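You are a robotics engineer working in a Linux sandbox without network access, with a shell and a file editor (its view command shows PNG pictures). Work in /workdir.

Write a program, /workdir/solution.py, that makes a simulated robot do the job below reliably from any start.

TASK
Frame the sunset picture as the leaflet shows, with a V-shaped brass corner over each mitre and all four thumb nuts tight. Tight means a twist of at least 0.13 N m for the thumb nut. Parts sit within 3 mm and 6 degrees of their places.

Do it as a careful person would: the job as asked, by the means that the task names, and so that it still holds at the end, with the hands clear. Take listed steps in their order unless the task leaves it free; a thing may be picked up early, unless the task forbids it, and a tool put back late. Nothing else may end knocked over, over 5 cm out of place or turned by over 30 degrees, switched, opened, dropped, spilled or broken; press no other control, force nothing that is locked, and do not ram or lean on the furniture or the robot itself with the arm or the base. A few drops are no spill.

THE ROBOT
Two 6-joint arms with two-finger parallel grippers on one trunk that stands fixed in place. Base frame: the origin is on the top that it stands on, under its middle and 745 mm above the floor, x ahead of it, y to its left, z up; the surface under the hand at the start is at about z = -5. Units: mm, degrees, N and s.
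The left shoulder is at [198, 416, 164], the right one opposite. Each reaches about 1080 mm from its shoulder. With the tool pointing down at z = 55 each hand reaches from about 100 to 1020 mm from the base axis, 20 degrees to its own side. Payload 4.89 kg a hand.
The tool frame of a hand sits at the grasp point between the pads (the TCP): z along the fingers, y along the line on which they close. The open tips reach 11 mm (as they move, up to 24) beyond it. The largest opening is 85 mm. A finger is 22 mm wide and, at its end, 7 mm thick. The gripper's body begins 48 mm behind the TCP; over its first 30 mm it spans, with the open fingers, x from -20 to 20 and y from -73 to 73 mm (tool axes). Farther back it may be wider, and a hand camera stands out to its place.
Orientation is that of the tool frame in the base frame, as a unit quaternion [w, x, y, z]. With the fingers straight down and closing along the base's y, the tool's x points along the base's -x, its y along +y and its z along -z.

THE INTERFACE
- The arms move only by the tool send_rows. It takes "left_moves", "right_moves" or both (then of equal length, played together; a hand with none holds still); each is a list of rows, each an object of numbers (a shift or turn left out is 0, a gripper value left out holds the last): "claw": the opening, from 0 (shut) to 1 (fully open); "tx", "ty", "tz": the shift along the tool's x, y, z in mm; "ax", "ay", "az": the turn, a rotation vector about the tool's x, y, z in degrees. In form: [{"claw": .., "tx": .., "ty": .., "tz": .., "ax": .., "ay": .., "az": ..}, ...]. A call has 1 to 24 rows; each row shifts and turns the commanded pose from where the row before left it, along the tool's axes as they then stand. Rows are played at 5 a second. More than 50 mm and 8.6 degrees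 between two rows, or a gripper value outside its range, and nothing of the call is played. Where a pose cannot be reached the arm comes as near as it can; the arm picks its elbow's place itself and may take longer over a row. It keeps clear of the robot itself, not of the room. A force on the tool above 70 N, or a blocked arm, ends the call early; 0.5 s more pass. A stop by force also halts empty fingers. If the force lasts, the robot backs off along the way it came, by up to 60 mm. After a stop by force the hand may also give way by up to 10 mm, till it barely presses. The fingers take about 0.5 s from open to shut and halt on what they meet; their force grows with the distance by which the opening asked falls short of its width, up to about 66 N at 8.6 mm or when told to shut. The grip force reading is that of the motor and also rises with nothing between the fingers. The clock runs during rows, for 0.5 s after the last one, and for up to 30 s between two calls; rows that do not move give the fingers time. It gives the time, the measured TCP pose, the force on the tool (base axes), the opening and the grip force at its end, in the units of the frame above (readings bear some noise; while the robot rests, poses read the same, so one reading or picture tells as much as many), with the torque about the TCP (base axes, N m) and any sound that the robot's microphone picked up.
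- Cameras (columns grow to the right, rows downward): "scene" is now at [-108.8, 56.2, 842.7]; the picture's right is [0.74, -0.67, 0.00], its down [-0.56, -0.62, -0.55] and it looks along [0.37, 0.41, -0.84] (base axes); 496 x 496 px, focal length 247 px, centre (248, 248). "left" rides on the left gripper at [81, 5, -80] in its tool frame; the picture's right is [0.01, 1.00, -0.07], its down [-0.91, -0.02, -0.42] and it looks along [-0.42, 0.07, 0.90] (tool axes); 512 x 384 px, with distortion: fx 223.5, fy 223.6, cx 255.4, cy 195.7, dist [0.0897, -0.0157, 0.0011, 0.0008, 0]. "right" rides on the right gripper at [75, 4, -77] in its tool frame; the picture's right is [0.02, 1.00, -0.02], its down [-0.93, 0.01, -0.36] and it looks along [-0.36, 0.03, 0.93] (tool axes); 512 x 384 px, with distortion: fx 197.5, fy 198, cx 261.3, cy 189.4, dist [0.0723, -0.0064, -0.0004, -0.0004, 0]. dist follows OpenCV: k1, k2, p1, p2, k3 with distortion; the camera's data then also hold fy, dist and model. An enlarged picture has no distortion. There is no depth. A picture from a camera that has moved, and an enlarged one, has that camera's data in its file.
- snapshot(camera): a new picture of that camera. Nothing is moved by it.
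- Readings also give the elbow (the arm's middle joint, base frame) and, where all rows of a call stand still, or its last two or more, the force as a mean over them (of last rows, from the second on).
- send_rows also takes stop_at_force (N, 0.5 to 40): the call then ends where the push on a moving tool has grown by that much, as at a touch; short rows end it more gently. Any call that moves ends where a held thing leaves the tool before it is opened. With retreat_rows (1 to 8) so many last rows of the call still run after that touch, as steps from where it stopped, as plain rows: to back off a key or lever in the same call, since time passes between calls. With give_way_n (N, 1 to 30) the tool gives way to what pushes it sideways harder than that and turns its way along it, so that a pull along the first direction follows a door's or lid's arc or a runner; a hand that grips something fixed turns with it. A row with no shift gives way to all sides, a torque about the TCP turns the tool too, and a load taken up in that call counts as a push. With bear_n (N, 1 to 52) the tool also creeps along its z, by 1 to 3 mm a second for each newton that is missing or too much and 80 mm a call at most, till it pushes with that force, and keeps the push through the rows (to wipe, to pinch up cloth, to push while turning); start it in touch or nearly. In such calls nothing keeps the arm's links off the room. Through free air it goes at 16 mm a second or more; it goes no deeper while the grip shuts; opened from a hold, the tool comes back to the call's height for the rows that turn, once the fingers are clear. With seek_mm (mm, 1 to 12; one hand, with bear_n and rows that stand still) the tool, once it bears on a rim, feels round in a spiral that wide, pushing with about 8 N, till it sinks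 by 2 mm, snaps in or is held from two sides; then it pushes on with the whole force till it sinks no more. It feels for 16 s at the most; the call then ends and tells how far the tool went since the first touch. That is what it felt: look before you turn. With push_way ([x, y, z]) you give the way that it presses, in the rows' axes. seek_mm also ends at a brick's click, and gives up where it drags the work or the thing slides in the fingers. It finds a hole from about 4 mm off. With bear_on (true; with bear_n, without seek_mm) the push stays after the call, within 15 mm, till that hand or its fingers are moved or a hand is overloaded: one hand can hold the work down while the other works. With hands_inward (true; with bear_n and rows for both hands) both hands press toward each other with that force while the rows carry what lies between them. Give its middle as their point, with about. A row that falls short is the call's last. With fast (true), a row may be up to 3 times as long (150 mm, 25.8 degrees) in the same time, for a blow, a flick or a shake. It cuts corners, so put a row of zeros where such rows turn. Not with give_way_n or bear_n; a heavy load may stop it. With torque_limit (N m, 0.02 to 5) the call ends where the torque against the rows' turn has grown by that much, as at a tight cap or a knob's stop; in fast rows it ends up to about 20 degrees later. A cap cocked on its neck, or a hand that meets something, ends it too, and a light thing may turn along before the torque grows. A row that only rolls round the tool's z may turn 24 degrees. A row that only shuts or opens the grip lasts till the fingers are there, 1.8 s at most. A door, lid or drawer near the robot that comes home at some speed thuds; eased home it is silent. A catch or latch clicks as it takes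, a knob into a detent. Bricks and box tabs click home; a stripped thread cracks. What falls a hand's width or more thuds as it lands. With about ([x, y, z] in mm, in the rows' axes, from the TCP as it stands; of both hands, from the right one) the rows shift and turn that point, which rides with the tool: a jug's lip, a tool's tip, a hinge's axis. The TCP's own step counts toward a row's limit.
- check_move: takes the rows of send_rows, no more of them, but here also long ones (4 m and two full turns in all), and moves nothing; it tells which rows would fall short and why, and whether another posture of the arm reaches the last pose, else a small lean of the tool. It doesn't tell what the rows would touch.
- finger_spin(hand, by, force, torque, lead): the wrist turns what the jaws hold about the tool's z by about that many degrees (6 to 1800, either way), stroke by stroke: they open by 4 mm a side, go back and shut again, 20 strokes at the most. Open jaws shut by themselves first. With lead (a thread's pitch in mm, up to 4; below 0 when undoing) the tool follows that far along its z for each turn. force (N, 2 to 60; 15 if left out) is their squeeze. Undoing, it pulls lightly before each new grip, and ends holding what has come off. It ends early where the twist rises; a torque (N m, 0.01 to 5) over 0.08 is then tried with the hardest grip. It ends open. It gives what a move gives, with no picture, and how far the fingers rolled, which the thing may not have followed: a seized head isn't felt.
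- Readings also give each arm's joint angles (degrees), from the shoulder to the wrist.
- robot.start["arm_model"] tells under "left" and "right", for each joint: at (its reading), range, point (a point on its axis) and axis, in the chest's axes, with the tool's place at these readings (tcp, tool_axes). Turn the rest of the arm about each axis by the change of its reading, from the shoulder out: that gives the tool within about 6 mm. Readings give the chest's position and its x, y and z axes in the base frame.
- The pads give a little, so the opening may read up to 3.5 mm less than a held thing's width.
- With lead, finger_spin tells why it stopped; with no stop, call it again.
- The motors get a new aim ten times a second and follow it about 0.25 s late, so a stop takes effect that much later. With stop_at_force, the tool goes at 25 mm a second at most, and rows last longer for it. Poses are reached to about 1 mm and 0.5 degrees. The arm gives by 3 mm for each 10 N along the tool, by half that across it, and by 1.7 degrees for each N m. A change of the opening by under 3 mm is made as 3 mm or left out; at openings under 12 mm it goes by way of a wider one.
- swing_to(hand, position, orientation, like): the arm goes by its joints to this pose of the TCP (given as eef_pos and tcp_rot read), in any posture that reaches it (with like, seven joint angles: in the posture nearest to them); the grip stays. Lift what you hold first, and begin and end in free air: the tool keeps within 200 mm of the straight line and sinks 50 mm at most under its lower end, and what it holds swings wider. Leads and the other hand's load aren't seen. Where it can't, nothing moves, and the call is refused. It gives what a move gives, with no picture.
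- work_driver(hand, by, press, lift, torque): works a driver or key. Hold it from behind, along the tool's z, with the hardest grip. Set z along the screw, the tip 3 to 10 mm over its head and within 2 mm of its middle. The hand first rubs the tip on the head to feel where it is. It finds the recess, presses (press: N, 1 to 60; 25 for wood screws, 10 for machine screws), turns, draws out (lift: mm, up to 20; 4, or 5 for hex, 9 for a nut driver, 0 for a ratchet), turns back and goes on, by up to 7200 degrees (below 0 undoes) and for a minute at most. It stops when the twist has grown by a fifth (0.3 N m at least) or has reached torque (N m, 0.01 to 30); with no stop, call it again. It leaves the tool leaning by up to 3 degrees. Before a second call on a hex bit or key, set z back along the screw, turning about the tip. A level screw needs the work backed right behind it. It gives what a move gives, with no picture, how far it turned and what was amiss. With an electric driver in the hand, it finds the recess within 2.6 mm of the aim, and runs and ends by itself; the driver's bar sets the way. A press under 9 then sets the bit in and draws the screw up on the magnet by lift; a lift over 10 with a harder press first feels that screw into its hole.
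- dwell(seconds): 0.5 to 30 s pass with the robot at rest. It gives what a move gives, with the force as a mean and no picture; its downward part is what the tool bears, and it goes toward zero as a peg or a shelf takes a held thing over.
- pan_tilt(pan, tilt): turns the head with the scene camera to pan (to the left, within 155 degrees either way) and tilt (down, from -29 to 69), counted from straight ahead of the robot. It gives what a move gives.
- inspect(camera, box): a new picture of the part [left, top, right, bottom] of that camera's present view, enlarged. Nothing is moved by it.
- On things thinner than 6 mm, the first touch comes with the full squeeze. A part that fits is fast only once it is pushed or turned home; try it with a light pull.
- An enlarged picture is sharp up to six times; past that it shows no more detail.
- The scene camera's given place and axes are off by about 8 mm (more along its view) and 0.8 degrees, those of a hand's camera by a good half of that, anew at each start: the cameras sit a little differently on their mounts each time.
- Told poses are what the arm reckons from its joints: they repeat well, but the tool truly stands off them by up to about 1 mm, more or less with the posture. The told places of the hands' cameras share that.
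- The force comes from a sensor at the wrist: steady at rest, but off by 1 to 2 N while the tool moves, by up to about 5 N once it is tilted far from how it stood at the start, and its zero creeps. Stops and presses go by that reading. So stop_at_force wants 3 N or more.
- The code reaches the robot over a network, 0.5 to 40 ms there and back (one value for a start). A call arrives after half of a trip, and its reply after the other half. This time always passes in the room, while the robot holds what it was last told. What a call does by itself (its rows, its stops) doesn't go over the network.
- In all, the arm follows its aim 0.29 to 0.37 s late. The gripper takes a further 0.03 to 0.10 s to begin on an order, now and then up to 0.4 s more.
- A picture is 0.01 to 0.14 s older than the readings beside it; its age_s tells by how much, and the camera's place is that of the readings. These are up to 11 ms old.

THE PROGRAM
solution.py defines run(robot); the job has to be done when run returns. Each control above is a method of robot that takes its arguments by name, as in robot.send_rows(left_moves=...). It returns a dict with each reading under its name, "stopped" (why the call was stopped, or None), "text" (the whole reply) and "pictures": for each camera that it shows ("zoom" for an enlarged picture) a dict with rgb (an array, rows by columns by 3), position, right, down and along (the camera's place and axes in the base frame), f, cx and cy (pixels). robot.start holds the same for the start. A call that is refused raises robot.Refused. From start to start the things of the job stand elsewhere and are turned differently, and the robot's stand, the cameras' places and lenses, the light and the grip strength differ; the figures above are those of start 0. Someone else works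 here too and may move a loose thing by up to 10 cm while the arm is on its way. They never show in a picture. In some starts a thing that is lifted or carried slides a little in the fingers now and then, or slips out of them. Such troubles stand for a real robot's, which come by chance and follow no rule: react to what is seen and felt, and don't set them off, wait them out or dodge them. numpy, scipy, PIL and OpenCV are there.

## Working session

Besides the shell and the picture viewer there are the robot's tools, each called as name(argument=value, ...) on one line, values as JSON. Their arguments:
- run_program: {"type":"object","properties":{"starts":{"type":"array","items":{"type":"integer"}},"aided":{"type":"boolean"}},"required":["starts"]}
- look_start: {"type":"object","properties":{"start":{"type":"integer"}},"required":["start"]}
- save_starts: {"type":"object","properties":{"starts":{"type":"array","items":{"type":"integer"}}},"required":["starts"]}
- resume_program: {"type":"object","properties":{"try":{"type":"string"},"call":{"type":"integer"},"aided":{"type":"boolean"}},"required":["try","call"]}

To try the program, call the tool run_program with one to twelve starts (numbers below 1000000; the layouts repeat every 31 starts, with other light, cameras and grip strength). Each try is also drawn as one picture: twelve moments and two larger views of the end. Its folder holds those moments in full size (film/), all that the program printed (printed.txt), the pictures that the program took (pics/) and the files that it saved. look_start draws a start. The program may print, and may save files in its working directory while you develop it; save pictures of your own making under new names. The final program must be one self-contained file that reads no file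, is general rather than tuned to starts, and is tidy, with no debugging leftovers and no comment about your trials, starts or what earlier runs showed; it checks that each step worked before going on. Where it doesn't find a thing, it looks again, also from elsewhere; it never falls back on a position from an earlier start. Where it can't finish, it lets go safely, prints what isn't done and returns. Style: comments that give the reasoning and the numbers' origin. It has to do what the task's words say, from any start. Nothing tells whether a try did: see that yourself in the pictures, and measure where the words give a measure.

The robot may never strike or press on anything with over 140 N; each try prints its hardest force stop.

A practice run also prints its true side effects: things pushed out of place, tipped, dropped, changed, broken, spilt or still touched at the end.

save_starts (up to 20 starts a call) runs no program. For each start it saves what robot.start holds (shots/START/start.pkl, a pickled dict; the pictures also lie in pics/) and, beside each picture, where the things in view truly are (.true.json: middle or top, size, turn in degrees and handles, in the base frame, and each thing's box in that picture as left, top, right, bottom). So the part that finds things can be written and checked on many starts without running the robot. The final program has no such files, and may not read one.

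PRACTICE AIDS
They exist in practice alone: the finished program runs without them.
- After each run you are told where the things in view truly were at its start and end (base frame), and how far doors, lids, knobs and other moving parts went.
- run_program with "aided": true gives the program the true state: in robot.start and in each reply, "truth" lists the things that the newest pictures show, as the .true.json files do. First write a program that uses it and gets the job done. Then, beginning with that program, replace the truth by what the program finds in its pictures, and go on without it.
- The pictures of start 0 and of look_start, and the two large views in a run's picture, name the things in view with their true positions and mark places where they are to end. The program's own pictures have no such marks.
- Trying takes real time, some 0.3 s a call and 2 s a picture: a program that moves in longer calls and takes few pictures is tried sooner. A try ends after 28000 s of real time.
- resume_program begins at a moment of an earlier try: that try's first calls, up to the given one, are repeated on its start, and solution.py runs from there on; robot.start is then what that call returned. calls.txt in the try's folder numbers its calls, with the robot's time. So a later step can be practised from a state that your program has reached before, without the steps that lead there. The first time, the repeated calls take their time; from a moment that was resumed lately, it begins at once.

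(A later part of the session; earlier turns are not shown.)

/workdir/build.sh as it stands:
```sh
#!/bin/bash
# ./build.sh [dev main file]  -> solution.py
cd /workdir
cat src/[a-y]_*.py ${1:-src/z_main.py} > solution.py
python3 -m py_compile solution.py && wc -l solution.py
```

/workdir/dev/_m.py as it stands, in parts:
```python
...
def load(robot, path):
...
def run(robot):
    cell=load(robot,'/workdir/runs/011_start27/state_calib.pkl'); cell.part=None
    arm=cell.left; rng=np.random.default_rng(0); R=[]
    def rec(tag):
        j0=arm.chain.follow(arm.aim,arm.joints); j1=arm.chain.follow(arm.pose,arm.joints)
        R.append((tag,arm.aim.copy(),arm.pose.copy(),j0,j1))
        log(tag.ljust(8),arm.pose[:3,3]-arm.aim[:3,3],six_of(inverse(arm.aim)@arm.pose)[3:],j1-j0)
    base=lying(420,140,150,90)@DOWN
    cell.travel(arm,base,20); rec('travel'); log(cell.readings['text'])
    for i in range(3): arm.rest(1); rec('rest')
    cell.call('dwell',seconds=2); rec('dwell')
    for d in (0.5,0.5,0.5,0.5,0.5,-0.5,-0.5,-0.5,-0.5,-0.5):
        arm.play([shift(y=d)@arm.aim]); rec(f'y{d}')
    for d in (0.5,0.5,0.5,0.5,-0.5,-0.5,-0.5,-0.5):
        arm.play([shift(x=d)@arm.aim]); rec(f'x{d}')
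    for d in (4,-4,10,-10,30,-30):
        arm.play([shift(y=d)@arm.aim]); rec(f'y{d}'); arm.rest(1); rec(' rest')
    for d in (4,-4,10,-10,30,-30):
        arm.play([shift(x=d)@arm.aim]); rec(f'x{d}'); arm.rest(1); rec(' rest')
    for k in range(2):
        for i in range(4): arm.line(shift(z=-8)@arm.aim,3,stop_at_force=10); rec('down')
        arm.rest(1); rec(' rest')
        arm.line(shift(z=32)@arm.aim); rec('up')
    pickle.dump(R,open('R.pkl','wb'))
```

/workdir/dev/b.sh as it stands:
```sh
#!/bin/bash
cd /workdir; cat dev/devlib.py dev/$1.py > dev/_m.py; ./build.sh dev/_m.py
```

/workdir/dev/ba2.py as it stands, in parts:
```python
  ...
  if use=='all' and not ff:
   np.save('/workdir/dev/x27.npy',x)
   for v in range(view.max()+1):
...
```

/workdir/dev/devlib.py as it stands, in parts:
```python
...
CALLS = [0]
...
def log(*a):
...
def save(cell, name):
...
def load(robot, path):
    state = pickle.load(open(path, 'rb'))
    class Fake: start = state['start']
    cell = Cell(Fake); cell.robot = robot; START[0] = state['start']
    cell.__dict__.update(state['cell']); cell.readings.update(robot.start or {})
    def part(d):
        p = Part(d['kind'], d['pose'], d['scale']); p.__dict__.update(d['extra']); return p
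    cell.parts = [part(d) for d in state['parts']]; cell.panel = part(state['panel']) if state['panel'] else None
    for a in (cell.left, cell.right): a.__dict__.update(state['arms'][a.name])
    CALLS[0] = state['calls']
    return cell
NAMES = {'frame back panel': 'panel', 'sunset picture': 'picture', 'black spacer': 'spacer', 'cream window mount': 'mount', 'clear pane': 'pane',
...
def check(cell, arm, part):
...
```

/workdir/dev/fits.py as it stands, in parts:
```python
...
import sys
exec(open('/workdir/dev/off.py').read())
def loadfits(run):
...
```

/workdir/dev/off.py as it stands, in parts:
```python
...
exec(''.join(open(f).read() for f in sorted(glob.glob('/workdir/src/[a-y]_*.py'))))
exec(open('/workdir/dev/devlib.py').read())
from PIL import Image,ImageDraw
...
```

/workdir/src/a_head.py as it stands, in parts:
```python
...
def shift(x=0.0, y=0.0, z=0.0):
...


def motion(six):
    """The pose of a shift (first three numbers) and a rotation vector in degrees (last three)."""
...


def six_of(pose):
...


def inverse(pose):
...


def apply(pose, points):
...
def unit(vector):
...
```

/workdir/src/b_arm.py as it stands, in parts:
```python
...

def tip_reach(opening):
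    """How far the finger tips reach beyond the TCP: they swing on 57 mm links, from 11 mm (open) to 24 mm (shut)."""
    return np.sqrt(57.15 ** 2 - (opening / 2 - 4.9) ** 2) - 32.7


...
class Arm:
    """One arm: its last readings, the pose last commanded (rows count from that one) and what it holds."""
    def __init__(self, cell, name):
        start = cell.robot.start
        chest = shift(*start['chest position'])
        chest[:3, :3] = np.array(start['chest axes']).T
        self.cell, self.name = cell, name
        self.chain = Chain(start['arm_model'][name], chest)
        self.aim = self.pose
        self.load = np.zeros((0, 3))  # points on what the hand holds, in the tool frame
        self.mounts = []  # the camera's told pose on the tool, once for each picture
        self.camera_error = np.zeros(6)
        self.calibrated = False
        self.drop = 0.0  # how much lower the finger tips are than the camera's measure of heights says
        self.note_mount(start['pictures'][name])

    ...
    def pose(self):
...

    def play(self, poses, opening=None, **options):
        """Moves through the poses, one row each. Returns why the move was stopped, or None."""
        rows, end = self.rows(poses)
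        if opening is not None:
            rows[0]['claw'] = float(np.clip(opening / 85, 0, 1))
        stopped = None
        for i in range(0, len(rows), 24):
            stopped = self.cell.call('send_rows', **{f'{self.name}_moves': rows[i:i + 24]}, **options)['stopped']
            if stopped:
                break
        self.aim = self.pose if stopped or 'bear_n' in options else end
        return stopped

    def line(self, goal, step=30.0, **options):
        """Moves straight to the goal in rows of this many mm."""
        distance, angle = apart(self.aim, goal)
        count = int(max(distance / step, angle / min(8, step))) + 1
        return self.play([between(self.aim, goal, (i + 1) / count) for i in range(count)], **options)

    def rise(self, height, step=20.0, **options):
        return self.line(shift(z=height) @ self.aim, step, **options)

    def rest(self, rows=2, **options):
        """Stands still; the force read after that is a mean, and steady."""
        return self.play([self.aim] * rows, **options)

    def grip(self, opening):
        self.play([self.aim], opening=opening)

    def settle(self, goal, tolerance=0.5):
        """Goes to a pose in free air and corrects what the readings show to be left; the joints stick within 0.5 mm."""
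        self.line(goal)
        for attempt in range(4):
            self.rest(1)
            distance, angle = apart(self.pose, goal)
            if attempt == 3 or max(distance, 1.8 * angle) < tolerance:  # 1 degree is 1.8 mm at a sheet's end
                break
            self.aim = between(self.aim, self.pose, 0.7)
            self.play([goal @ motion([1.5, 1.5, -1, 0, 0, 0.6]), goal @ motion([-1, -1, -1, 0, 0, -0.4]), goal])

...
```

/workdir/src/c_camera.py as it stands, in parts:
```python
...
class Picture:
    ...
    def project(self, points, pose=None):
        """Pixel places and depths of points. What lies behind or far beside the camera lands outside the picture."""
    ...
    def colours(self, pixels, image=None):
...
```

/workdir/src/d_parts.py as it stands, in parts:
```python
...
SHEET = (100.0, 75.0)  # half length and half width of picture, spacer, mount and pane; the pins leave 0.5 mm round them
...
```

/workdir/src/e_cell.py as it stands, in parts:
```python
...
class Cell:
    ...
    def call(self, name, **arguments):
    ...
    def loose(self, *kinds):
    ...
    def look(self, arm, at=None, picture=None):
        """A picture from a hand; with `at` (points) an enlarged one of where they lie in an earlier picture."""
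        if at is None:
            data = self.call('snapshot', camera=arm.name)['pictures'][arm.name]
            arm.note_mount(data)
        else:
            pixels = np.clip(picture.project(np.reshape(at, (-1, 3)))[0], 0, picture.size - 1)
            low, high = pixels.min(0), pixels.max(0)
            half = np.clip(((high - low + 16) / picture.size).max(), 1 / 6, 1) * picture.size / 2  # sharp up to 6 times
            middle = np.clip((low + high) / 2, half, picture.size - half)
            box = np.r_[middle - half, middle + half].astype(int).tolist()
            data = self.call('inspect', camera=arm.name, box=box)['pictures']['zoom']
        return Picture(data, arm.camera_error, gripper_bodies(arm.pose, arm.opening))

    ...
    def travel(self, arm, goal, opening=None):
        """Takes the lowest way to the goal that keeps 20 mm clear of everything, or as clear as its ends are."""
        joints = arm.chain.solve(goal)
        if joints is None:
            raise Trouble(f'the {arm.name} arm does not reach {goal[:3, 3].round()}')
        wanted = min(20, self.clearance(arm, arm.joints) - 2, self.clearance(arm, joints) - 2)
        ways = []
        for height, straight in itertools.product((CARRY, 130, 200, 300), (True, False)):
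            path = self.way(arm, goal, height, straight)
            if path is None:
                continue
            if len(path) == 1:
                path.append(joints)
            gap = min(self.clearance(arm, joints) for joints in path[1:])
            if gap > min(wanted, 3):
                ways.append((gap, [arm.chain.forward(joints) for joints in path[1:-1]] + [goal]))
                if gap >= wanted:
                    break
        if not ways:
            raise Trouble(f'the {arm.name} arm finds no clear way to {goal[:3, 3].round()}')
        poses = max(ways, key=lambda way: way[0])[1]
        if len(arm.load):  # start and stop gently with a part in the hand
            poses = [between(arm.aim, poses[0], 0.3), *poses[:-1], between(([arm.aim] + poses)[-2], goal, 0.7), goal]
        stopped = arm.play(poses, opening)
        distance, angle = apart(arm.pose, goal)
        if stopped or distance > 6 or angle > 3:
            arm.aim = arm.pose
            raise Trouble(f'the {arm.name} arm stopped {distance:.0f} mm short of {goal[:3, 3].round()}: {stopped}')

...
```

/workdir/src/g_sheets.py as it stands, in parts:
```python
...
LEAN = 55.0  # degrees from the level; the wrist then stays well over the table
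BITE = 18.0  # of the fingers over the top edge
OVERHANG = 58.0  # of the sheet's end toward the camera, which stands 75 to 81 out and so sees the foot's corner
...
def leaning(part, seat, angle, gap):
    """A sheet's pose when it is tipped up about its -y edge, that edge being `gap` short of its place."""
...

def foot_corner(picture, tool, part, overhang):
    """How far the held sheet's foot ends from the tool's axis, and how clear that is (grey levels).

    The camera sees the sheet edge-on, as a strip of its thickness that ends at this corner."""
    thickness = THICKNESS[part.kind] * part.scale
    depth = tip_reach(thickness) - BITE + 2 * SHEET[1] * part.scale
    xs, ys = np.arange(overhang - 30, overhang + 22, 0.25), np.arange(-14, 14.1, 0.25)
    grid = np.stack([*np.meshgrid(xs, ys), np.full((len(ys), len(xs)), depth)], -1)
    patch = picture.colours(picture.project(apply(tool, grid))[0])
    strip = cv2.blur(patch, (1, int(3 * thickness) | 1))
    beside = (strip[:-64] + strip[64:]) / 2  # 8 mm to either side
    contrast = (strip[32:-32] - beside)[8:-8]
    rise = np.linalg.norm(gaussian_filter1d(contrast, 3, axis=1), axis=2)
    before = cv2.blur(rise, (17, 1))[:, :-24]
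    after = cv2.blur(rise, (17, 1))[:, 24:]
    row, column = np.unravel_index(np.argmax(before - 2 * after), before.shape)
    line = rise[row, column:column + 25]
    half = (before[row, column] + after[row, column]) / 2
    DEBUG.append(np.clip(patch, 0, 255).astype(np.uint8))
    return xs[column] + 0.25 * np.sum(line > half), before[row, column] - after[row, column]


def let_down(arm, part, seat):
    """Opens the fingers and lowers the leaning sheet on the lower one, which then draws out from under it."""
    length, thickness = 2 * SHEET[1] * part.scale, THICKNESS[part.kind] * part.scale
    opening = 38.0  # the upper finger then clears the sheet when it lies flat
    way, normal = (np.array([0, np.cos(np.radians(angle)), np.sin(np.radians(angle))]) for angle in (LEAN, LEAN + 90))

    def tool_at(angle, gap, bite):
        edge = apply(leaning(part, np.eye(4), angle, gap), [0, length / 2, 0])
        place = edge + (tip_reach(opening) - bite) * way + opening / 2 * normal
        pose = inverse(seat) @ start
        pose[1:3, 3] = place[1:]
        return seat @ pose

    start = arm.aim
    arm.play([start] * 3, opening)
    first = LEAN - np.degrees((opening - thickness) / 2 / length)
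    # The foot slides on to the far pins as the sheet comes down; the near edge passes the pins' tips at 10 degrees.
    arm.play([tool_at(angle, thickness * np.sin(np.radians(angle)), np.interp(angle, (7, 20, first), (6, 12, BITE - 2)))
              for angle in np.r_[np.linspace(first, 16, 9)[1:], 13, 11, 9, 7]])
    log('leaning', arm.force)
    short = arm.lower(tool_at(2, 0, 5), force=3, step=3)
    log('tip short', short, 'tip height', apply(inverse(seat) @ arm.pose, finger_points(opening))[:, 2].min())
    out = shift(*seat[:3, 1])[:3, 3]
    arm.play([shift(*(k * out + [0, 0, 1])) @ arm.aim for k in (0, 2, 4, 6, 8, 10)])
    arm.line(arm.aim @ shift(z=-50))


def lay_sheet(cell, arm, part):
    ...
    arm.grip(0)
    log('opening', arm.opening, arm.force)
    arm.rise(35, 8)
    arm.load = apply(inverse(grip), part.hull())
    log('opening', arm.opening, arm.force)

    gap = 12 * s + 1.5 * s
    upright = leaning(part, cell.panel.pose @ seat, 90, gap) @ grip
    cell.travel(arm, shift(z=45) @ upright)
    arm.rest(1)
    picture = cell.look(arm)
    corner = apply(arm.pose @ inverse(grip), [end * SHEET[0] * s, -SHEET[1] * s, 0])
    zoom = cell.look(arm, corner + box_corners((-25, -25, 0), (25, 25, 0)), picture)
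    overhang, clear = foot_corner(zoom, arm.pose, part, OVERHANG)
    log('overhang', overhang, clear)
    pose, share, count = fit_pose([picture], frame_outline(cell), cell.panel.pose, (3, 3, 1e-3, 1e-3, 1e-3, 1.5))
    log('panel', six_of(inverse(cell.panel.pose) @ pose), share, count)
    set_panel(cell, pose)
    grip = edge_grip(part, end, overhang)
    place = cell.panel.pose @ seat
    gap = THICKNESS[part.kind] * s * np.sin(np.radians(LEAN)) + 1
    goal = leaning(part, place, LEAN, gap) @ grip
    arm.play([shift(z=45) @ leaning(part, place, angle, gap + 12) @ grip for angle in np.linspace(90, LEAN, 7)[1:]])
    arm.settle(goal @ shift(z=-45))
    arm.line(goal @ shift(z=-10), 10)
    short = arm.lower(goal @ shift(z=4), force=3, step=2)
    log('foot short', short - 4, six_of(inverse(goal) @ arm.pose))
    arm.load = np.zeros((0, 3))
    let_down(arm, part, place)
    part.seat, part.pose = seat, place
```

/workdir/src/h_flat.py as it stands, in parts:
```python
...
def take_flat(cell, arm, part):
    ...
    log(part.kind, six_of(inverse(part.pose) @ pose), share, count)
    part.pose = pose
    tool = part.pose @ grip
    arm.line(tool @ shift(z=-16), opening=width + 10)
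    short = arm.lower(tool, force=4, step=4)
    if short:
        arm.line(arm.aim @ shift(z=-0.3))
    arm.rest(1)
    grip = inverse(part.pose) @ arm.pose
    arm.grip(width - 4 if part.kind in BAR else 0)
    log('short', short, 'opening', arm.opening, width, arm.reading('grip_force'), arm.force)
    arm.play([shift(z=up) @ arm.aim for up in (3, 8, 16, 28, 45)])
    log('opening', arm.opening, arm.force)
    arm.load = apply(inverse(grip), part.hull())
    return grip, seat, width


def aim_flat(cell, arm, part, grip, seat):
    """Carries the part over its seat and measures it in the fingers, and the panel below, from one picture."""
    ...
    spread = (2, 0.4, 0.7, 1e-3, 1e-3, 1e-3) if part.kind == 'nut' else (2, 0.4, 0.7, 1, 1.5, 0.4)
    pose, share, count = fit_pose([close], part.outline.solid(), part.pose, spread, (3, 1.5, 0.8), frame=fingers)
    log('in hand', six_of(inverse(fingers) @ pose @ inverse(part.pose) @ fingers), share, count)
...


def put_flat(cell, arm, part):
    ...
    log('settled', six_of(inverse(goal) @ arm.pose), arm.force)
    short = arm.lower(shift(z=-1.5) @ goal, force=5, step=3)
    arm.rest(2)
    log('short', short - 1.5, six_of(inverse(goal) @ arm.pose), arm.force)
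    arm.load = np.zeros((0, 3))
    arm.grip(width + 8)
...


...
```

resume_program(try="011_start27", call=22, aided=true)

```text
start 27: the program ran to its end; ended at 89 s after 59 calls; force stops 0; side effects: none; picture: runs/015_start27/film.png
truly, at the start (base frame, mm): frame back panel middle [340.0, 141.0, 24.0], turned -92.0 degrees; sunset picture middle [375.0, 596.0, 86.0], turned -5.0 degrees; black spacer middle [305.0, 403.0, 13.0], turned -93.0 degrees; cream window mount middle [495.0, 402.0, 12.0], turned -90.0 degrees; clear pane middle [371.0, 548.0, 86.0], turned -5.0 degrees; long frame rail middle [339.0, -29.0, 10.0], turned -6.0 degrees; short frame rail middle [307.0, -150.0, 10.0], turned -10.0 degrees; long frame rail middle [329.0, -95.0, 10.0], turned -7.0 degrees; short frame rail middle [47.0, -178.0, 10.0], turned 61.0 degrees; brass corner middle [198.0, -243.0, 12.0], turned 79.0 degrees; brass corner middle [275.0, -250.0, 12.0], turned 96.0 degrees; brass corner middle [357.0, -249.0, 12.0], turned 92.0 degrees; brass corner middle [439.0, -255.0, 12.0], turned -83.0 degrees; thumb nut middle [165.0, -2.0, 5.0], turned 77.0 degrees; thumb nut middle [509.0, -19.0, 5.0], turned -178.0 degrees; thumb nut middle [493.0, -53.0, 5.0], turned 61.0 degrees
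truly, at the end (base frame, mm): frame back panel middle [340.0, 141.0, 24.0], turned -92.0 degrees; sunset picture middle [375.0, 596.0, 86.0], turned -5.0 degrees; black spacer middle [305.0, 403.0, 13.0], turned -93.0 degrees; cream window mount middle [495.0, 402.0, 12.0], turned -90.0 degrees; clear pane middle [371.0, 548.0, 86.0], turned -5.0 degrees; long frame rail middle [339.0, -29.0, 10.0], turned -6.0 degrees; short frame rail middle [307.0, -150.0, 10.0], turned -10.0 degrees; long frame rail middle [329.0, -95.0, 10.0], turned -7.0 degrees; short frame rail middle [47.0, -178.0, 10.0], turned 61.0 degrees; brass corner middle [198.0, -243.0, 12.0], turned 79.0 degrees; brass corner middle [275.0, -250.0, 12.0], turned 96.0 degrees; brass corner middle [357.0, -249.0, 12.0], turned 92.0 degrees; brass corner middle [439.0, -255.0, 12.0], turned -83.0 degrees; thumb nut middle [165.0, -2.0, 5.0], turned 77.0 degrees; thumb nut middle [509.0, -19.0, 5.0], turned -178.0 degrees; thumb nut middle [493.0, -53.0, 5.0], turned 61.0 degrees
   -0.26 -0.02]
[55]  rest    [-0.37  0.36 -0.4 ] [-0.16 -0.   -0.16] [-0.06  0.02  0.   -0.13 -0.05  0.1 ]
[56] y-30     [-0.97  0.56 -0.2 ] [-0.08 -0.08 -0.16] [ 0.   -0.09  0.09 -0.1   0.05  0.16]
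[57]  rest    [-0.97  0.66 -0.1 ] [-0.16 -0.   -0.16] [-0.07 -0.1   0.07 -0.18 -0.06  0.09]
[58] x4       [-0.67  0.86 -0.3 ] [-0.16 -0.   -0.16] [-0.11 -0.07  0.08 -0.15 -0.06  0.05]
[59]  rest    [-0.57  0.86 -0.1 ] [-0.16 -0.   -0.16] [-0.11 -0.07  0.05 -0.18 -0.06  0.05]
[60] x-4      [-0.17  0.46 -0.1 ] [-0.08  0.08 -0.16] [-0.11 -0.05  0.05 -0.04 -0.1   0.05]
[61]  rest    [-0.67  0.06 -0.1 ] [-0.16 -0.   -0.16] [-0.01 -0.02 -0.01 -0.18 -0.06  0.15]
[62] x10      [-0.67 -0.14 -0.1 ] [-0.16 -0.   -0.16] [ 0.02  0.   -0.03 -0.18 -0.06  0.17]
[63]  rest    [-0.67 -0.04 -0.3 ] [-0.16 -0.   -0.16] [ 0.    0.01 -0.   -0.15 -0.06  0.16]
[64] x-10     [-0.47  0.16 -0.4 ] [-0.16 -0.   -0.16] [-0.03  0.02  0.   -0.13 -0.06  0.13]
[65]  rest    [-0.47  0.06 -0.4 ] [-0.16 -0.   -0.16] [-0.02  0.03 -0.01 -0.13 -0.06  0.14]
[66] x30      [-0.27 -0.04 -0.3 ] [-0.16 -0.   -0.16] [-0.01  0.05 -0.05 -0.15 -0.05  0.15]
[67]  rest    [ 0.23  0.26 -0.1 ] [-0.16 -0.   -0.16] [-0.07  0.07 -0.1  -0.18 -0.05  0.09]
[68] x-30     [-0.27  0.26 -0.5 ] [-0.    0.16 -0.16] [-0.1  -0.06  0.17  0.16 -0.15  0.06]
[69]  rest    [-0.37  0.46 -0.6 ] [-0.16 -0.   -0.16] [-0.07  0.02  0.04 -0.09 -0.06  0.09]
[70] down     [-0.27  0.36 -0.2 ] [-0.16 -0.   -0.16] [-0.06  0.01 -0.02 -0.16 -0.06  0.09]
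[71] down     [-0.67  0.46  0.2 ] [-0.16 -0.   -0.16] [-0.06 -0.08 -0.   -0.23 -0.06  0.1 ]
[72] down     [-0.27  0.16 -0.5 ] [-0.16 -0.   -0.16] [-0.04  0.05 -0.01 -0.11 -0.06  0.12]
[73] down     [-0.17  0.16  0.1 ] [-0.16 -0.   -0.16] [-0.04  0.01 -0.07 -0.22 -0.06  0.11]
[74]  rest    [-0.17  0.16  0.2 ] [-0.16 -0.   -0.16] [-0.04 -0.   -0.08 -0.23 -0.06  0.11]
[75] up       [-0.17  0.26 -0.  ] [-0.08  0.08 -0.16] [-0.08 -0.04  0.03 -0.06 -0.1   0.08]
[76] down     [-0.07  0.26 -0.3 ] [-0.16 -0.   -0.16] [-0.06  0.05 -0.04 -0.15 -0.06  0.1 ]
[77] down     [-0.37  0.36 -0.5 ] [-0.16 -0.   -0.16] [-0.06  0.02  0.02 -0.11 -0.06  0.1 ]
[78] down     [-0.07  0.26 -0.8 ] [-0.16 -0.   -0.16] [-0.06  0.09 -0.   -0.06 -0.06  0.1 ]
[79] down     [-0.17  0.36  0.2 ] [-0.16 -0.   -0.16] [-0.07 -0.02 -0.06 -0.23 -0.06  0.09]
[80]  rest    [-0.07  0.36  0.2 ] [-0.16 -0.   -0.16] [-0.07 -0.01 -0.08 -0.23 -0.06  0.09]
[81] up       [ 0.03  0.16 -0.  ] [-0.08  0.08 -0.16] [-0.08 -0.01 -0.01 -0.06 -0.1   0.08]
```

```bash
cd /workdir && head -60 runs/015_start27/printed.txt | cut -c1-220
```

```text
[23] travel   [-0.07  0.66 -0.2 ] [-0.08  0.08 -0.16] [-0.14 -0.05  0.07 -0.03 -0.1   0.02]
[23] time: 32.6
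left_eef_pos: [419.9, 140.7, 149.8]
left_tcp_rot: [0.001, 0.708, -0.706, 0.0]
left_force: [-0.1, -0.8, -0.5]
left_wrist_torque: [0.09, -0.01, 0.01]
left_opening: 20.0
left_grip_force: 0.1
left_joint angles: [20.7, -0.4, 0.0, 120.6, 120.1, 89.9, 110.8]
left_elbow: [54.1, 415.1, 589.1]
right_eef_pos: [591.2, -256.2, 330.6]
right_tcp_rot: [0.0, 0.0, 1.0, 0.0]
right_force: [0.1, 0.1, -0.3]
right_wrist_torque: [-0.02, 0.01, 0.0]
right_opening: 85.1
right_grip_force: 0.1
right_joint angles: [3.2, 6.5, 0.0, 85.5, 91.9, 90.0, 3.2]
right_elbow: [107.2, -409.9, 586.2]
left joints allow a turn about the tool's z of: [280.0, -60.0]
chest position: [0.1, -0.1, 164.1]
chest axes: [[1.0, 0.0, 0.0], [0.0, 1.0, 0.0], [0.0, 0.0, 1.0]]
head pan, tilt: [17.2, 66.3]
[24] rest     [-0.17  0.66 -0.2 ] [-0.16 -0.   -0.08] [-0.11 -0.   -0.01 -0.16 -0.06 -0.03]
[25] rest     [-0.17  0.66 -0.2 ] [-0.16 -0.   -0.08] [-0.11 -0.   -0.01 -0.16 -0.06 -0.03]
[26] rest     [-0.17  0.66 -0.2 ] [-0.16 -0.   -0.08] [-0.11 -0.   -0.01 -0.16 -0.06 -0.03]
[27] dwell    [-0.17  0.66 -0.2 ] [-0.16 -0.   -0.08] [-0.11 -0.   -0.01 -0.16 -0.06 -0.03]
[28] y0.5     [-0.17  0.16 -0.2 ] [-0.16 -0.   -0.08] [-0.04  0.04 -0.05 -0.16 -0.06  0.03]
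[29] y0.5     [-0.17 -0.34 -0.2 ] [-0.16 -0.   -0.08] [ 0.02  0.08 -0.09 -0.16 -0.06  0.1 ]
[30] y0.5     [-0.57  0.16 -0.2 ] [-0.16 -0.   -0.08] [-0.03 -0.01 -0.   -0.16 -0.06  0.05]
[31] y0.5     [-0.57 -0.34 -0.2 ] [-0.16 -0.   -0.08] [ 0.04  0.04 -0.05 -0.16 -0.06  0.11]
[32] y0.5     [-0.77  0.06 -0.2 ] [-0.16 -0.   -0.08] [-0.   -0.02  0.01 -0.16 -0.06  0.07]
[33] y-0.5    [-0.77  0.56 -0.2 ] [-0.16 -0.   -0.08] [-0.07 -0.06  0.05 -0.16 -0.06  0.01]
[34] y-0.5    [-0.67  0.16 -0.5 ] [-0.16 -0.   -0.08] [-0.02  0.01  0.03 -0.11 -0.06  0.06]
[35] y-0.5    [-0.67  0.56 -0.4 ] [-0.16 -0.   -0.08] [-0.07 -0.04  0.06 -0.13 -0.06  0.01]
[36] y-0.5    [-0.27  0.16 -0.4 ] [-0.16 -0.   -0.08] [-0.04  0.04 -0.02 -0.13 -0.06  0.04]
[37] y-0.5    [-0.27  0.66 -0.4 ] [-0.16 -0.   -0.08] [-0.1  -0.    0.02 -0.13 -0.06 -0.02]
[38] x0.5     [-0.77  0.66 -0.4 ] [-0.16 -0.   -0.08] [-0.08 -0.06  0.08 -0.13 -0.06  0.  ]
[39] x0.5     [-0.07 -0.14 -0.5 ] [-0.16 -0.   -0.08] [-0.01  0.1  -0.06 -0.11 -0.06  0.07]
[40] x0.5     [-0.57 -0.14 -0.4 ] [-0.16 -0.   -0.08] [ 0.01  0.04 -0.01 -0.13 -0.06  0.09]
[41] x0.5     [ 0.03  0.06 -0.5 ] [-0.16 -0.   -0.08] [-0.04  0.09 -0.05 -0.11 -0.06  0.04]
[42] x-0.5    [-0.37 -0.14 -0.5 ] [-0.16 -0.   -0.08] [ 0.    0.07 -0.03 -0.11 -0.06  0.08]
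[43] x-0.5    [ 0.13 -0.14 -0.5 ] [-0.16 -0.   -0.08] [-0.02  0.12 -0.08 -0.11 -0.06  0.06]
[44] x-0.5    [-0.37  0.46 -0.4 ] [-0.08  0.08 -0.08] [-0.1  -0.05  0.1   0.01 -0.1  -0.02]
[45] x-0.5    [ 0.13  0.36 -0.5 ] [-0.16 -0.   -0.08] [-0.08  0.08 -0.04 -0.11 -0.06 -0.  ]
[46] y4       [-0.17  0.56 -0.4 ] [-0.08  0.08 -0.08] [-0.12 -0.03  0.09  0.01 -0.1  -0.04]
[47]  rest    [-0.17  0.56 -0.5 ] [-0.16 -0.   -0.08] [-0.09  0.03  0.01 -0.11 -0.06 -0.02]
[48] y-4      [ 0.03  0.46 -0.7 ] [-0.16 -0.   -0.08] [-0.09  0.07  0.   -0.08 -0.06 -0.01]
[49]  rest    [ 0.03  0.46 -0.6 ] [-0.16 -0.   -0.08] [-0.09  0.07 -0.01 -0.09 -0.06 -0.01]
[50] y10      [-0.07  0.46 -0.4 ] [-0.08  0.08 -0.08] [-0.11 -0.01  0.07  0.   -0.1  -0.04]
[51]  rest    [ 0.03  0.46 -0.4 ] [-0.16 -0.   -0.08] [-0.09  0.05 -0.03 -0.13 -0.05 -0.01]
[52] y-10     [-0.07  0.56 -0.5 ] [-0.16 -0.   -0.08] [-0.1   0.04  0.   -0.11 -0.06 -0.02]
[53]  rest    [-0.07  0.66 -0.5 ] [-0.16 -0.   -0.08] [-0.11  0.03  0.01 -0.11 -0.06 -0.03]
[54] y30      [-0.07  0.26 -0.1 ] [-0.08  0.24 -0.16] [-0.18 -0.07  0.08  0.   -0.26 -0.02]
[55]  rest    [-0.37  0.36 -0.4 ] [-0.16 -0.   -0.16] [-0.06  0.02  0.   -0.13 -0.05  0.1 ]
[56] y-30     [-0.97  0.56 -0.2 ] [-0.08 -0.08 -0.16] [ 0.   -0.09  0.09 -0.1   0.05  0.16]
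[57]  rest    [-0.97  0.66 -0.1 ] [-0.16 -0.   -0.16] [-0.07 -0.1   0.07 -0.18 -0.06  0.09]
[58] x4       [-0.67  0.86 -0.3 ] [-0.16 -0.   -0.16] [-0.11 -0.07  0.08 -0.15 -0.06  0.05]
[59]  rest    [-0.57  0.86 -0.1 ] [-0.16 -0.   -0.16] [-0.11 -0.07  0.05 -0.18 -0.06  0.05]
[60] x-4      [-0.17  0.46 -0.1 ] [-0.08  0.08 -0.16] [-0.11 -0.05  0.05 -0.04 -0.1   0.05]
[61]  rest    [-0.67  0.06 -0.1 ] [-0.16 -0.   -0.16] [-0.01 -0.02 -0.01 -0.18 -0.06  0.15]
```

```bash
cd /workdir
python3 - <<'E'
exec(open('/workdir/dev/off.py').read())
np.set_printoptions(precision=4)
st=pickle.load(open('runs/011_start27/state_calib.pkl','rb')); print(st['cell']['scale'], st['arms']['left']['camera_error'], np.load('dev/x27.npy'))
t=json.load(open('shots/27/pics/000_scene.true.json'))
for x in t['things'][:6]: print(x['name'],x['size'])
def loadpic(f):
    d=json.load(open(f.replace('.png','.json'))); d['rgb']=np.array(Image.open(f).convert('RGB')); return d
print({k:v for k,v in loadpic('runs/011_start27/pics/003_left.png').items() if k!='rgb'})
print(json.load(open('runs/014_start27/pics/143_zoom.json')))
E
```

```text
1.0860967585958015 [-0.392   1.3272  7.9168 -0.3003 -0.3388  0.2861] [ -0.3121   1.2868   8.7152  -0.3175  -0.2978   0.2147 339.8123 140.4348  11.9963 -92.4686   1.083    1.0826   1.    ]
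frame back panel [258.0, 204.0, 52.0]
sunset picture [217.0, 162.0, 3.0]
black spacer [217.0, 162.0, 5.0]
cream window mount [217.0, 162.0, 3.0]
clear pane [217.0, 162.0, 3.0]
long frame rail [257.0, 28.0, 24.0]
{'position': [292.3, 152.0, 410.7], 'right': [0.7083, 0.703, 0.0648], 'down': [0.6423, -0.6797, 0.354], 'along': [0.2929, -0.2092, -0.933], 'f': 188.3, 'cx': 245.6, 'cy': 193.1, 'fy': 188.2, 'dist': [0.0756, -0.0043, -0.0006, -0.0006, 0], 'model': 'radial', 'age_s': 0.047}
{'position': [258.9, 8.1, 320.1], 'right': [-0.9965, 0.0533, 0.0651], 'down': [0.0732, 0.9311, 0.3573], 'along': [-0.0415, 0.3608, -0.9317], 'f': 1143.6, 'cx': 376.2, 'cy': 527.4, 'age_s': 0.047}
```

```bash
cd /workdir && python3 - <<'E'
p='/workdir/src/b_arm.py'; t=open(p).read()
t=t.replace("""        self.aim = self.pose
        self.load =""","""        self.aim, self.doubt = self.pose, np.diag(LANDING ** 2)
        self.load =""")
t=t.replace("""def tip_reach(opening):""","""LANDING = np.array([0.3, 0.3, 0.3, 0.1, 0.1, 0.1])  # the scatter of the pose read about the pose commanded


def tip_reach(opening):""")
i=t.index("    def play("); j=t.index("    def line(")
t=t[:i]+'''    def play(self, poses, opening=None, **options):
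        """Moves through the poses, one row each. Returns why the move was stopped, or None."""
        rows, end = self.rows(poses)
        if opening is not None:
            rows[0]['claw'] = float(np.clip(opening / 85, 0, 1))
        for i in range(0, len(rows), 24):
            stopped = self.cell.call('send_rows', **{f'{self.name}_moves': rows[i:i + 24]}, **options)['stopped']
            if stopped:
                self.reset_aim()
                return stopped
        back = inverse(end) @ self.aim
        self.aim = end
        # The commanded pose is never told, and 0.1 degrees of error in it grow to 1 mm over a long move. So a Kalman
        # filter corrects it from each landing in free air.
        carry = np.kron(np.eye(2), back[:3, :3])
        carry[:3, 3:] = np.radians(np.cross(back[:3, 3], back[:3, :3].T).T)
        self.doubt = carry @ self.doubt @ carry.T + np.diag(LANDING ** 2) / 25
        error = six_of(inverse(self.aim) @ self.pose)
        if (len(poses) > 1 or np.linalg.norm(back[:3, 3]) > 2) and back[:3, 3].any() and not options:
            gain = self.doubt @ np.linalg.inv(self.doubt + np.diag(LANDING ** 2))
            self.aim, self.doubt = self.aim @ motion(gain @ error), self.doubt - gain @ self.doubt
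        return None

    def reset_aim(self):
        """After a stop the robot counts from where the tool stands."""
        self.aim, self.doubt = self.pose, np.diag(LANDING ** 2)

'''+t[j:]
t=t.replace("""        if (len(poses) > 1 or np.linalg.norm(back[:3, 3]) > 2) and back[:3, 3].any() and not options:
""","""        if path > 2 and not options:
""").replace("""        rows, end = self.rows(poses)
        if opening""","""        rows, end = self.rows(poses)
        path = sum(abs(row[key]) for row in rows for key in ('tx', 'ty', 'tz'))
        if opening""")
i=t.index("    def settle(")
t=t[:i]+'''    def settle(self, goal, tolerance=0.4):
        """Goes to a pose in free air. The joints stick within 0.5 mm, so a poor landing is made anew from aside."""
        self.line(goal)
        for attempt in range(4):
            error = six_of(inverse(goal) @ self.pose)
            log('   settle', error, six_of(inverse(goal) @ self.aim)[:3])
            if np.hypot(*error[:2]) < tolerance + 0.1 * attempt:
                break
            self.play([goal @ shift(2, 2 - 4 * (attempt % 2), -2), goal, goal])

    def lower(self, goal, force=4.0, step=4.0):
        """Moves straight to the goal unless something is touched. Returns by how many mm the tool stayed short."""
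        way = unit(goal[:3, 3] - self.aim[:3, 3])
        if not self.line(goal, step, stop_at_force=force):
            return 0.0
        return max(0.01, way @ (goal[:3, 3] - self.pose[:3, 3]))
'''
open(p,'w').write(t)
p='/workdir/src/e_cell.py'; t=open(p).read()
t=t.replace("            arm.aim = arm.pose\n","            arm.reset_aim()\n")
open(p,'w').write(t)

p='/workdir/src/g_sheets.py'; t=open(p).read()
i=t.index("def foot_corner("); j=t.index("def let_down(")
t=t[:i]+'''def foot_corner(picture, tool, part):
    """How far from the tool's axis the held sheet's foot ends, or None if that doesn't show.

    The camera sees the sheet edge-on, as a wedge whose tip is this corner; the background there has to be plain."""
    depth = tip_reach(3) - BITE + 2 * SHEET[1] * part.scale
    xs, ys = OVERHANG + np.arange(-26, 22, 0.25), np.arange(-3, 3.1, 0.25)
    grid = np.stack([*np.meshgrid(xs, ys), np.full((len(ys), len(xs)), depth)], -1)
    strips = cv2.blur(picture.colours(picture.project(apply(tool, grid))[0]), (1, 9))[4:-4]
    slope = 4 * np.linalg.norm(gaussian_filter1d(strips, 2, axis=1, order=1), axis=2).max(0)  # grey levels a mm
    peaks = np.flatnonzero((slope == maximum_filter(slope, 9)) & (slope > max(8, 0.4 * slope.max())))
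    log('peaks', xs[peaks], slope[peaks], np.median(slope))
    return xs[peaks[-1]] if len(peaks) else None


'''+t[j:]
t=t.replace("""    cell.travel(arm, shift(z=45) @ upright)
""","""    cell.travel(arm, shift(z=45) @ upright @ shift(x=-35))
""").replace("""    overhang, clear = foot_corner(zoom, arm.pose, part, OVERHANG)
    log('overhang', overhang, clear)
""","""    overhang = foot_corner(zoom, arm.pose, part)
""").replace("""    arm.play([shift(z=45) @ leaning(part, place, angle, gap + 12) @ grip for angle in np.linspace(90, LEAN, 7)[1:]])
    arm.settle(goal @ shift(z=-45))
    arm.line(goal @ shift(z=-10), 10)
""","""    arm.play([shift(z=45) @ leaning(part, place, angle, gap + 25) @ grip for angle in np.linspace(90, LEAN, 7)[1:]])
    arm.settle(goal @ shift(z=-45))
    arm.line(goal @ shift(z=-10), 10)
""")
open(p,'w').write(t)

p='/workdir/src/h_flat.py'; t=open(p).read()
t=t.replace("""    short = arm.lower(shift(z=-1.5) @ goal, force=5, step=3)
    arm.rest(2)
    log('short', short - 1.5, six_of(inverse(goal) @ arm.pose), arm.force)
""","""    for force in (8, 12, 16):
        short = arm.lower(shift(z=goal[2, 3] - 2.5 - arm.aim[2, 3]) @ arm.aim, force, step=3) - 2.5
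        log('short', short, six_of(inverse(goal) @ arm.pose), arm.force)
        if short < 2:
            break
""").replace("""    grip = inverse(part.pose) @ arm.pose
    arm.grip(""","""    grip = grip @ shift(*(inverse(tool) @ arm.pose)[:3, 3] * [1, 0, 1])  # the fingers centre the part
    arm.grip(""").replace("(3, 1.5, 0.8), frame=fingers)","(4, 2.5, 1.5, 1), frame=fingers)")
open(p,'w').write(t)
p='/workdir/dev/devlib.py'; t=open(p).read()
t=t.replace("    CALLS[0] = state['calls']\n","    CALLS[0] = state['calls']; cell.part = None\n")
open(p,'w').write(t)
E
cat > dev/m2.py <<'E'
@guarded
def run(robot):
    cell=load(robot,'/workdir/runs/014_start27/state_mount.pkl')
    arm=cell.left; arm.reset_aim()
    cell.scale=1.083; arm.camera_error=np.array([-0.33,1.29,8.5,-0.31,-0.31,0.23]); cell.panel.pose[2,3]=12.2
    for p in [cell.panel,*cell.parts]: p.scale=cell.scale
    for i,kind in enumerate(('pane','long rail','long rail','short rail')):
        part=cell.loose(kind)[0]; cell.part=part
        (lay_sheet if kind=='pane' else put_flat)(cell,arm,part)
        check(cell,arm,part)
        cell.part=None
        save(cell,f'{i}')
E
dev/b.sh m2; python3 - <<'E'
exec(open('/workdir/dev/off.py').read())
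# check adjoint
back=motion([100,50,-20,10,20,40]); e=np.array([.1,.2,.3,.05,-.03,.04])
carry=np.kron(np.eye(2),back[:3,:3]); carry[:3,3:]=np.radians(np.cross(back[:3,3],back[:3,:3].T).T)
np.set_printoptions(precision=4); print(carry@e, six_of(back@motion(e)@inverse(back)))
E
```

```text
1235 solution.py
[0.08   0.152  0.2624 0.0683 0.0085 0.0162] [0.08   0.152  0.2624 0.0683 0.0085 0.0162]
```

resume_program(try="014_start27", call=107, aided=true)

```text
start 27: the program ran to its end; ended at 280 s after 81 calls; force stops 0; side effects: none; picture: runs/016_start27/film.png
truly, at the start (base frame, mm): frame back panel middle [340.0, 141.0, 24.0], turned -92.0 degrees; sunset picture middle [375.0, 596.0, 86.0], turned -5.0 degrees; black spacer middle [305.0, 403.0, 13.0], turned -93.0 degrees; cream window mount middle [495.0, 402.0, 12.0], turned -90.0 degrees; clear pane middle [371.0, 548.0, 86.0], turned -5.0 degrees; long frame rail middle [339.0, -29.0, 10.0], turned -6.0 degrees; short frame rail middle [307.0, -150.0, 10.0], turned -10.0 degrees; long frame rail middle [329.0, -95.0, 10.0], turned -7.0 degrees; short frame rail middle [47.0, -178.0, 10.0], turned 61.0 degrees; brass corner middle [198.0, -243.0, 12.0], turned 79.0 degrees; brass corner middle [275.0, -250.0, 12.0], turned 96.0 degrees; brass corner middle [357.0, -249.0, 12.0], turned 92.0 degrees; brass corner middle [439.0, -255.0, 12.0], turned -83.0 degrees; thumb nut middle [165.0, -2.0, 5.0], turned 77.0 degrees; thumb nut middle [509.0, -19.0, 5.0], turned -178.0 degrees; thumb nut middle [493.0, -53.0, 5.0], turned 61.0 degrees
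truly, at the end (base frame, mm): frame back panel middle [342.0, 140.0, 24.0], turned -92.0 degrees; sunset picture middle [342.0, 141.0, 14.0], turned -93.0 degrees; black spacer middle [343.0, 140.0, 18.0], turned -92.0 degrees; cream window mount middle [342.0, 140.0, 23.0], turned -92.0 degrees; clear pane middle [343.0, 141.0, 26.0], turned -92.0 degrees; long frame rail middle [430.0, 136.0, 24.0], turned 88.0 degrees; short frame rail middle [344.0, 335.0, 12.0], turned 176.0 degrees; long frame rail middle [336.0, -30.0, 10.0], turned -7.0 degrees; short frame rail middle [47.0, -178.0, 10.0], turned 61.0 degrees; brass corner middle [198.0, -243.0, 12.0], turned 79.0 degrees; brass corner middle [275.0, -250.0, 12.0], turned 96.0 degrees; brass corner middle [357.0, -249.0, 12.0], turned 92.0 degrees; brass corner middle [439.0, -255.0, 12.0], turned -83.0 degrees; thumb nut middle [165.0, -2.0, 5.0], turned 77.0 degrees; thumb nut middle [509.0, -19.0, 5.0], turned -178.0 degrees; thumb nut middle [493.0, -53.0, 5.0], turned 61.0 degrees
5  0.09 -0.16] [ 0.11 -0.07  0.1 ]
[142] settled [  0.43  -0.39 -41.38  -0.15   0.09  -0.16] [ 1.  -0.9  0.1]
[143] short -2.5 [ 0.18  0.35 -0.09 -0.24 -0.15 -0.16] [-0.3  1.6  5.8]
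[148]    truth frame back panel [340.0, 141.0, 24.0] -92.0 0 [-2.0, 50.0]
[148]    truth long frame rail [428.0, 136.0, 24.0] 88.0 0 [12.0, 36.0]
[148]    truth long frame rail [329.0, -95.0, 10.0] -7.0 0 [-2.0, 21.0]
[148] panel [0.16 0.29 0.1 ] 0.97 250
[148] CHECK long rail [ 0.34  0.16 -0.    0.   -0.    0.11] 0.83 174
[148] SAVED 1
[148] plan 30.6 [  0.     3.25  40.37 180.     0.  ] [ -0.   -84.47   0.   180.     0.  ]
[151] long rail [-0.23 -0.07  0.   -0.    0.    5.52] 0.03 266
[155] short 0.0 opening 0.0 28.16 55.8 [-0.2 -0.5  0.5]
[156] opening 0.0 [ 0.9  0.  -0.5]
[160] in hand [ 2.81 -2.8   0.75 -2.49  0.06  0.13] 0.78 153
[160] panel [-0.06 -0.6  -0.15] 1.0 37
[161]    settle [-0.25 -0.07 -0.27 -0.22  0.01  0.04] [-0.07 -0.02 -0.11]
[161] settled [ -0.29  -1.88 -41.92  -0.22   0.01   0.04] [ 1.1 -0.4  0.3]
[162] short -2.5 [ 0.24 -0.17  2.54 -0.22  0.   -0.12] [ 0.6 -1.2  0.1]
[167]    truth frame back panel [342.0, 140.0, 24.0] -92.0 0 [-2.0, 50.0]
[167]    truth long frame rail [430.0, 136.0, 24.0] 88.0 0 [12.0, 36.0]
[167]    truth long frame rail [336.0, -30.0, 10.0] -7.0 0 [-2.0, 21.0]
[167] panel [-0.05  3.64  0.27] 0.71 260
[167] CHECK long rail [ 1.4  -3.25 -0.   -0.   -0.   -0.15] 0.39 103
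[167] SAVED 2
[167] plan 30.6 [  0.     3.25  40.37 180.     0.  ] [-111.55    0.      0.     90.      0.  ]
[170] short rail [-0.42  0.52 -0.    0.   -0.   -0.11] 1.0 216
[174] short 0.0 opening 28.1 28.16 76.7 [ 0.9 -0.1  0.2]
[175] opening 28.1 [-0.2 -0.8 -0.8]
[179] in hand [ 0.86 -0.13  0.6  -0.28 -0.03 -0.15] 0.96 127
[179] panel [ 0.02  2.79 -0.16] 0.52 96
[180]    settle [ 0.03 -0.04  0.32  0.06 -0.15 -0.16] [0.07 0.02 0.14]
[180] settled [  0.06  -0.25 -41.38   0.06  -0.15  -0.16] [ 0.2 -1.1 -0.2]
[181] short 21.08 [ -0.55  -0.02 -21.08   0.04  -0.84  -0.16] [0.4 0.  0.4]
[182] short 16.78 [ -0.75   0.01 -16.78   0.04  -1.07  -0.04] [0.2 0.3 2.3]
[183] short 16.68 [ -0.84   0.31 -16.68   0.38  -0.96  -0.04] [0.7 0.3 1.3]
[188]    truth frame back panel [342.0, 140.0, 24.0] -92.0 0 [-2.0, 50.0]
[188]    truth short frame rail [344.0, 335.0, 12.0] 176.0 90 [-2.0, 26.0]
[188]    truth short frame rail [47.0, -178.0, 10.0] 61.0 0 [-2.0, 21.0]
[188] panel [ 0.06 -2.76  0.09] 0.55 278
[188] CHECK short rail [ 0.83  0.8   0.   -0.   -0.   -0.64] 0.18 79
[188] SAVED 3
```

```bash
cd /workdir && head -32 runs/016_start27/printed.txt | cut -c1-200; python3 dev/fits.py 016 all 4
```

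```text
[107] 1 0 [30 30 30 30]
[107] 1 180 [30. 30. 22.  3.]
[107] -1 0 [30 30 30 30]
[107] -1 180 [30. 30. 30.  3.]
[107] 1 0 [30 30 30 30]
[107] 1 180 [30. 30. 22.  3.]
[107] -1 0 [30 30 30 30]
[107] -1 180 [30. 30. 30.  3.]
[111] opening 3.3 [ 0.9 -1.3  0.3]
[112] opening 3.3 [ 0.3 -0.7 -2.1]
[116] peaks [43.75 46.   49.5  53.   55.   56.75 58.75] [14.41 24.63 12.99 13.87 10.68 11.72 17.28] 2.81
[116] panel [-0.07 -0.58 -0.    0.   -0.    0.07] 0.95 238
[118]    settle [-0.27  0.47  0.43  0.   -0.03  0.11] [-0.03  0.17  0.11]
[119]    settle [ 0.09 -0.5  -0.13  0.   -0.03  0.11] [ 0.   -0.14 -0.02]
[120]    settle [ 0.1  -0.26  0.04  0.   -0.03  0.11] [ 0.02 -0.09 -0.01]
[122] foot short -0.02 [-0.19  0.16  0.02 -0.33 -0.05  0.19]
[124] leaning [-0.5 -0.7 -2.1]
[125] tip short 0.0 tip height -1.85
[130]    truth frame back panel [340.0, 141.0, 24.0] -92.0 0 [-2.0, 50.0]
[130]    truth clear pane [339.0, 141.0, 26.0] -93.0 0 [24.0, 27.0]
[130] panel [ 0.22  0.78 -0.01] 0.95 231
[130] CHECK pane [-1.25 -0.46 -0.    0.    0.    0.49] 0.5 201
[130] SAVED 0
[130] plan 30.6 [  0.     3.25  40.37 180.     0.  ] [ 0.   84.47  0.    0.    0.  ]
[133] long rail [-0.09  0.85 -0.    0.    0.    0.15] 1.0 266
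[137] short 0.0 opening 28.1 28.16 77.0 [ 0.5 -0.6  0. ]
[138] opening 28.1 [ 0.8 -0.1 -0.6]
[141] in hand [ 0.19 -0.27  0.59 -0.32 -0.23  0.05] 0.98 149
[141] panel [-0.27 -0.29 -0.04] 0.96 51
[142]    settle [ 0.26 -0.15  0.31 -0.15  0.09 -0.16] [ 0.11 -0.07  0.1 ]
[142] settled [  0.43  -0.39 -41.38  -0.15   0.09  -0.16] [ 1.  -0.9  0.1]
[143] short -2.5 [ 0.18  0.35 -0.09 -0.24 -0.15 -0.16] [-0.3  1.6  5.8]
```

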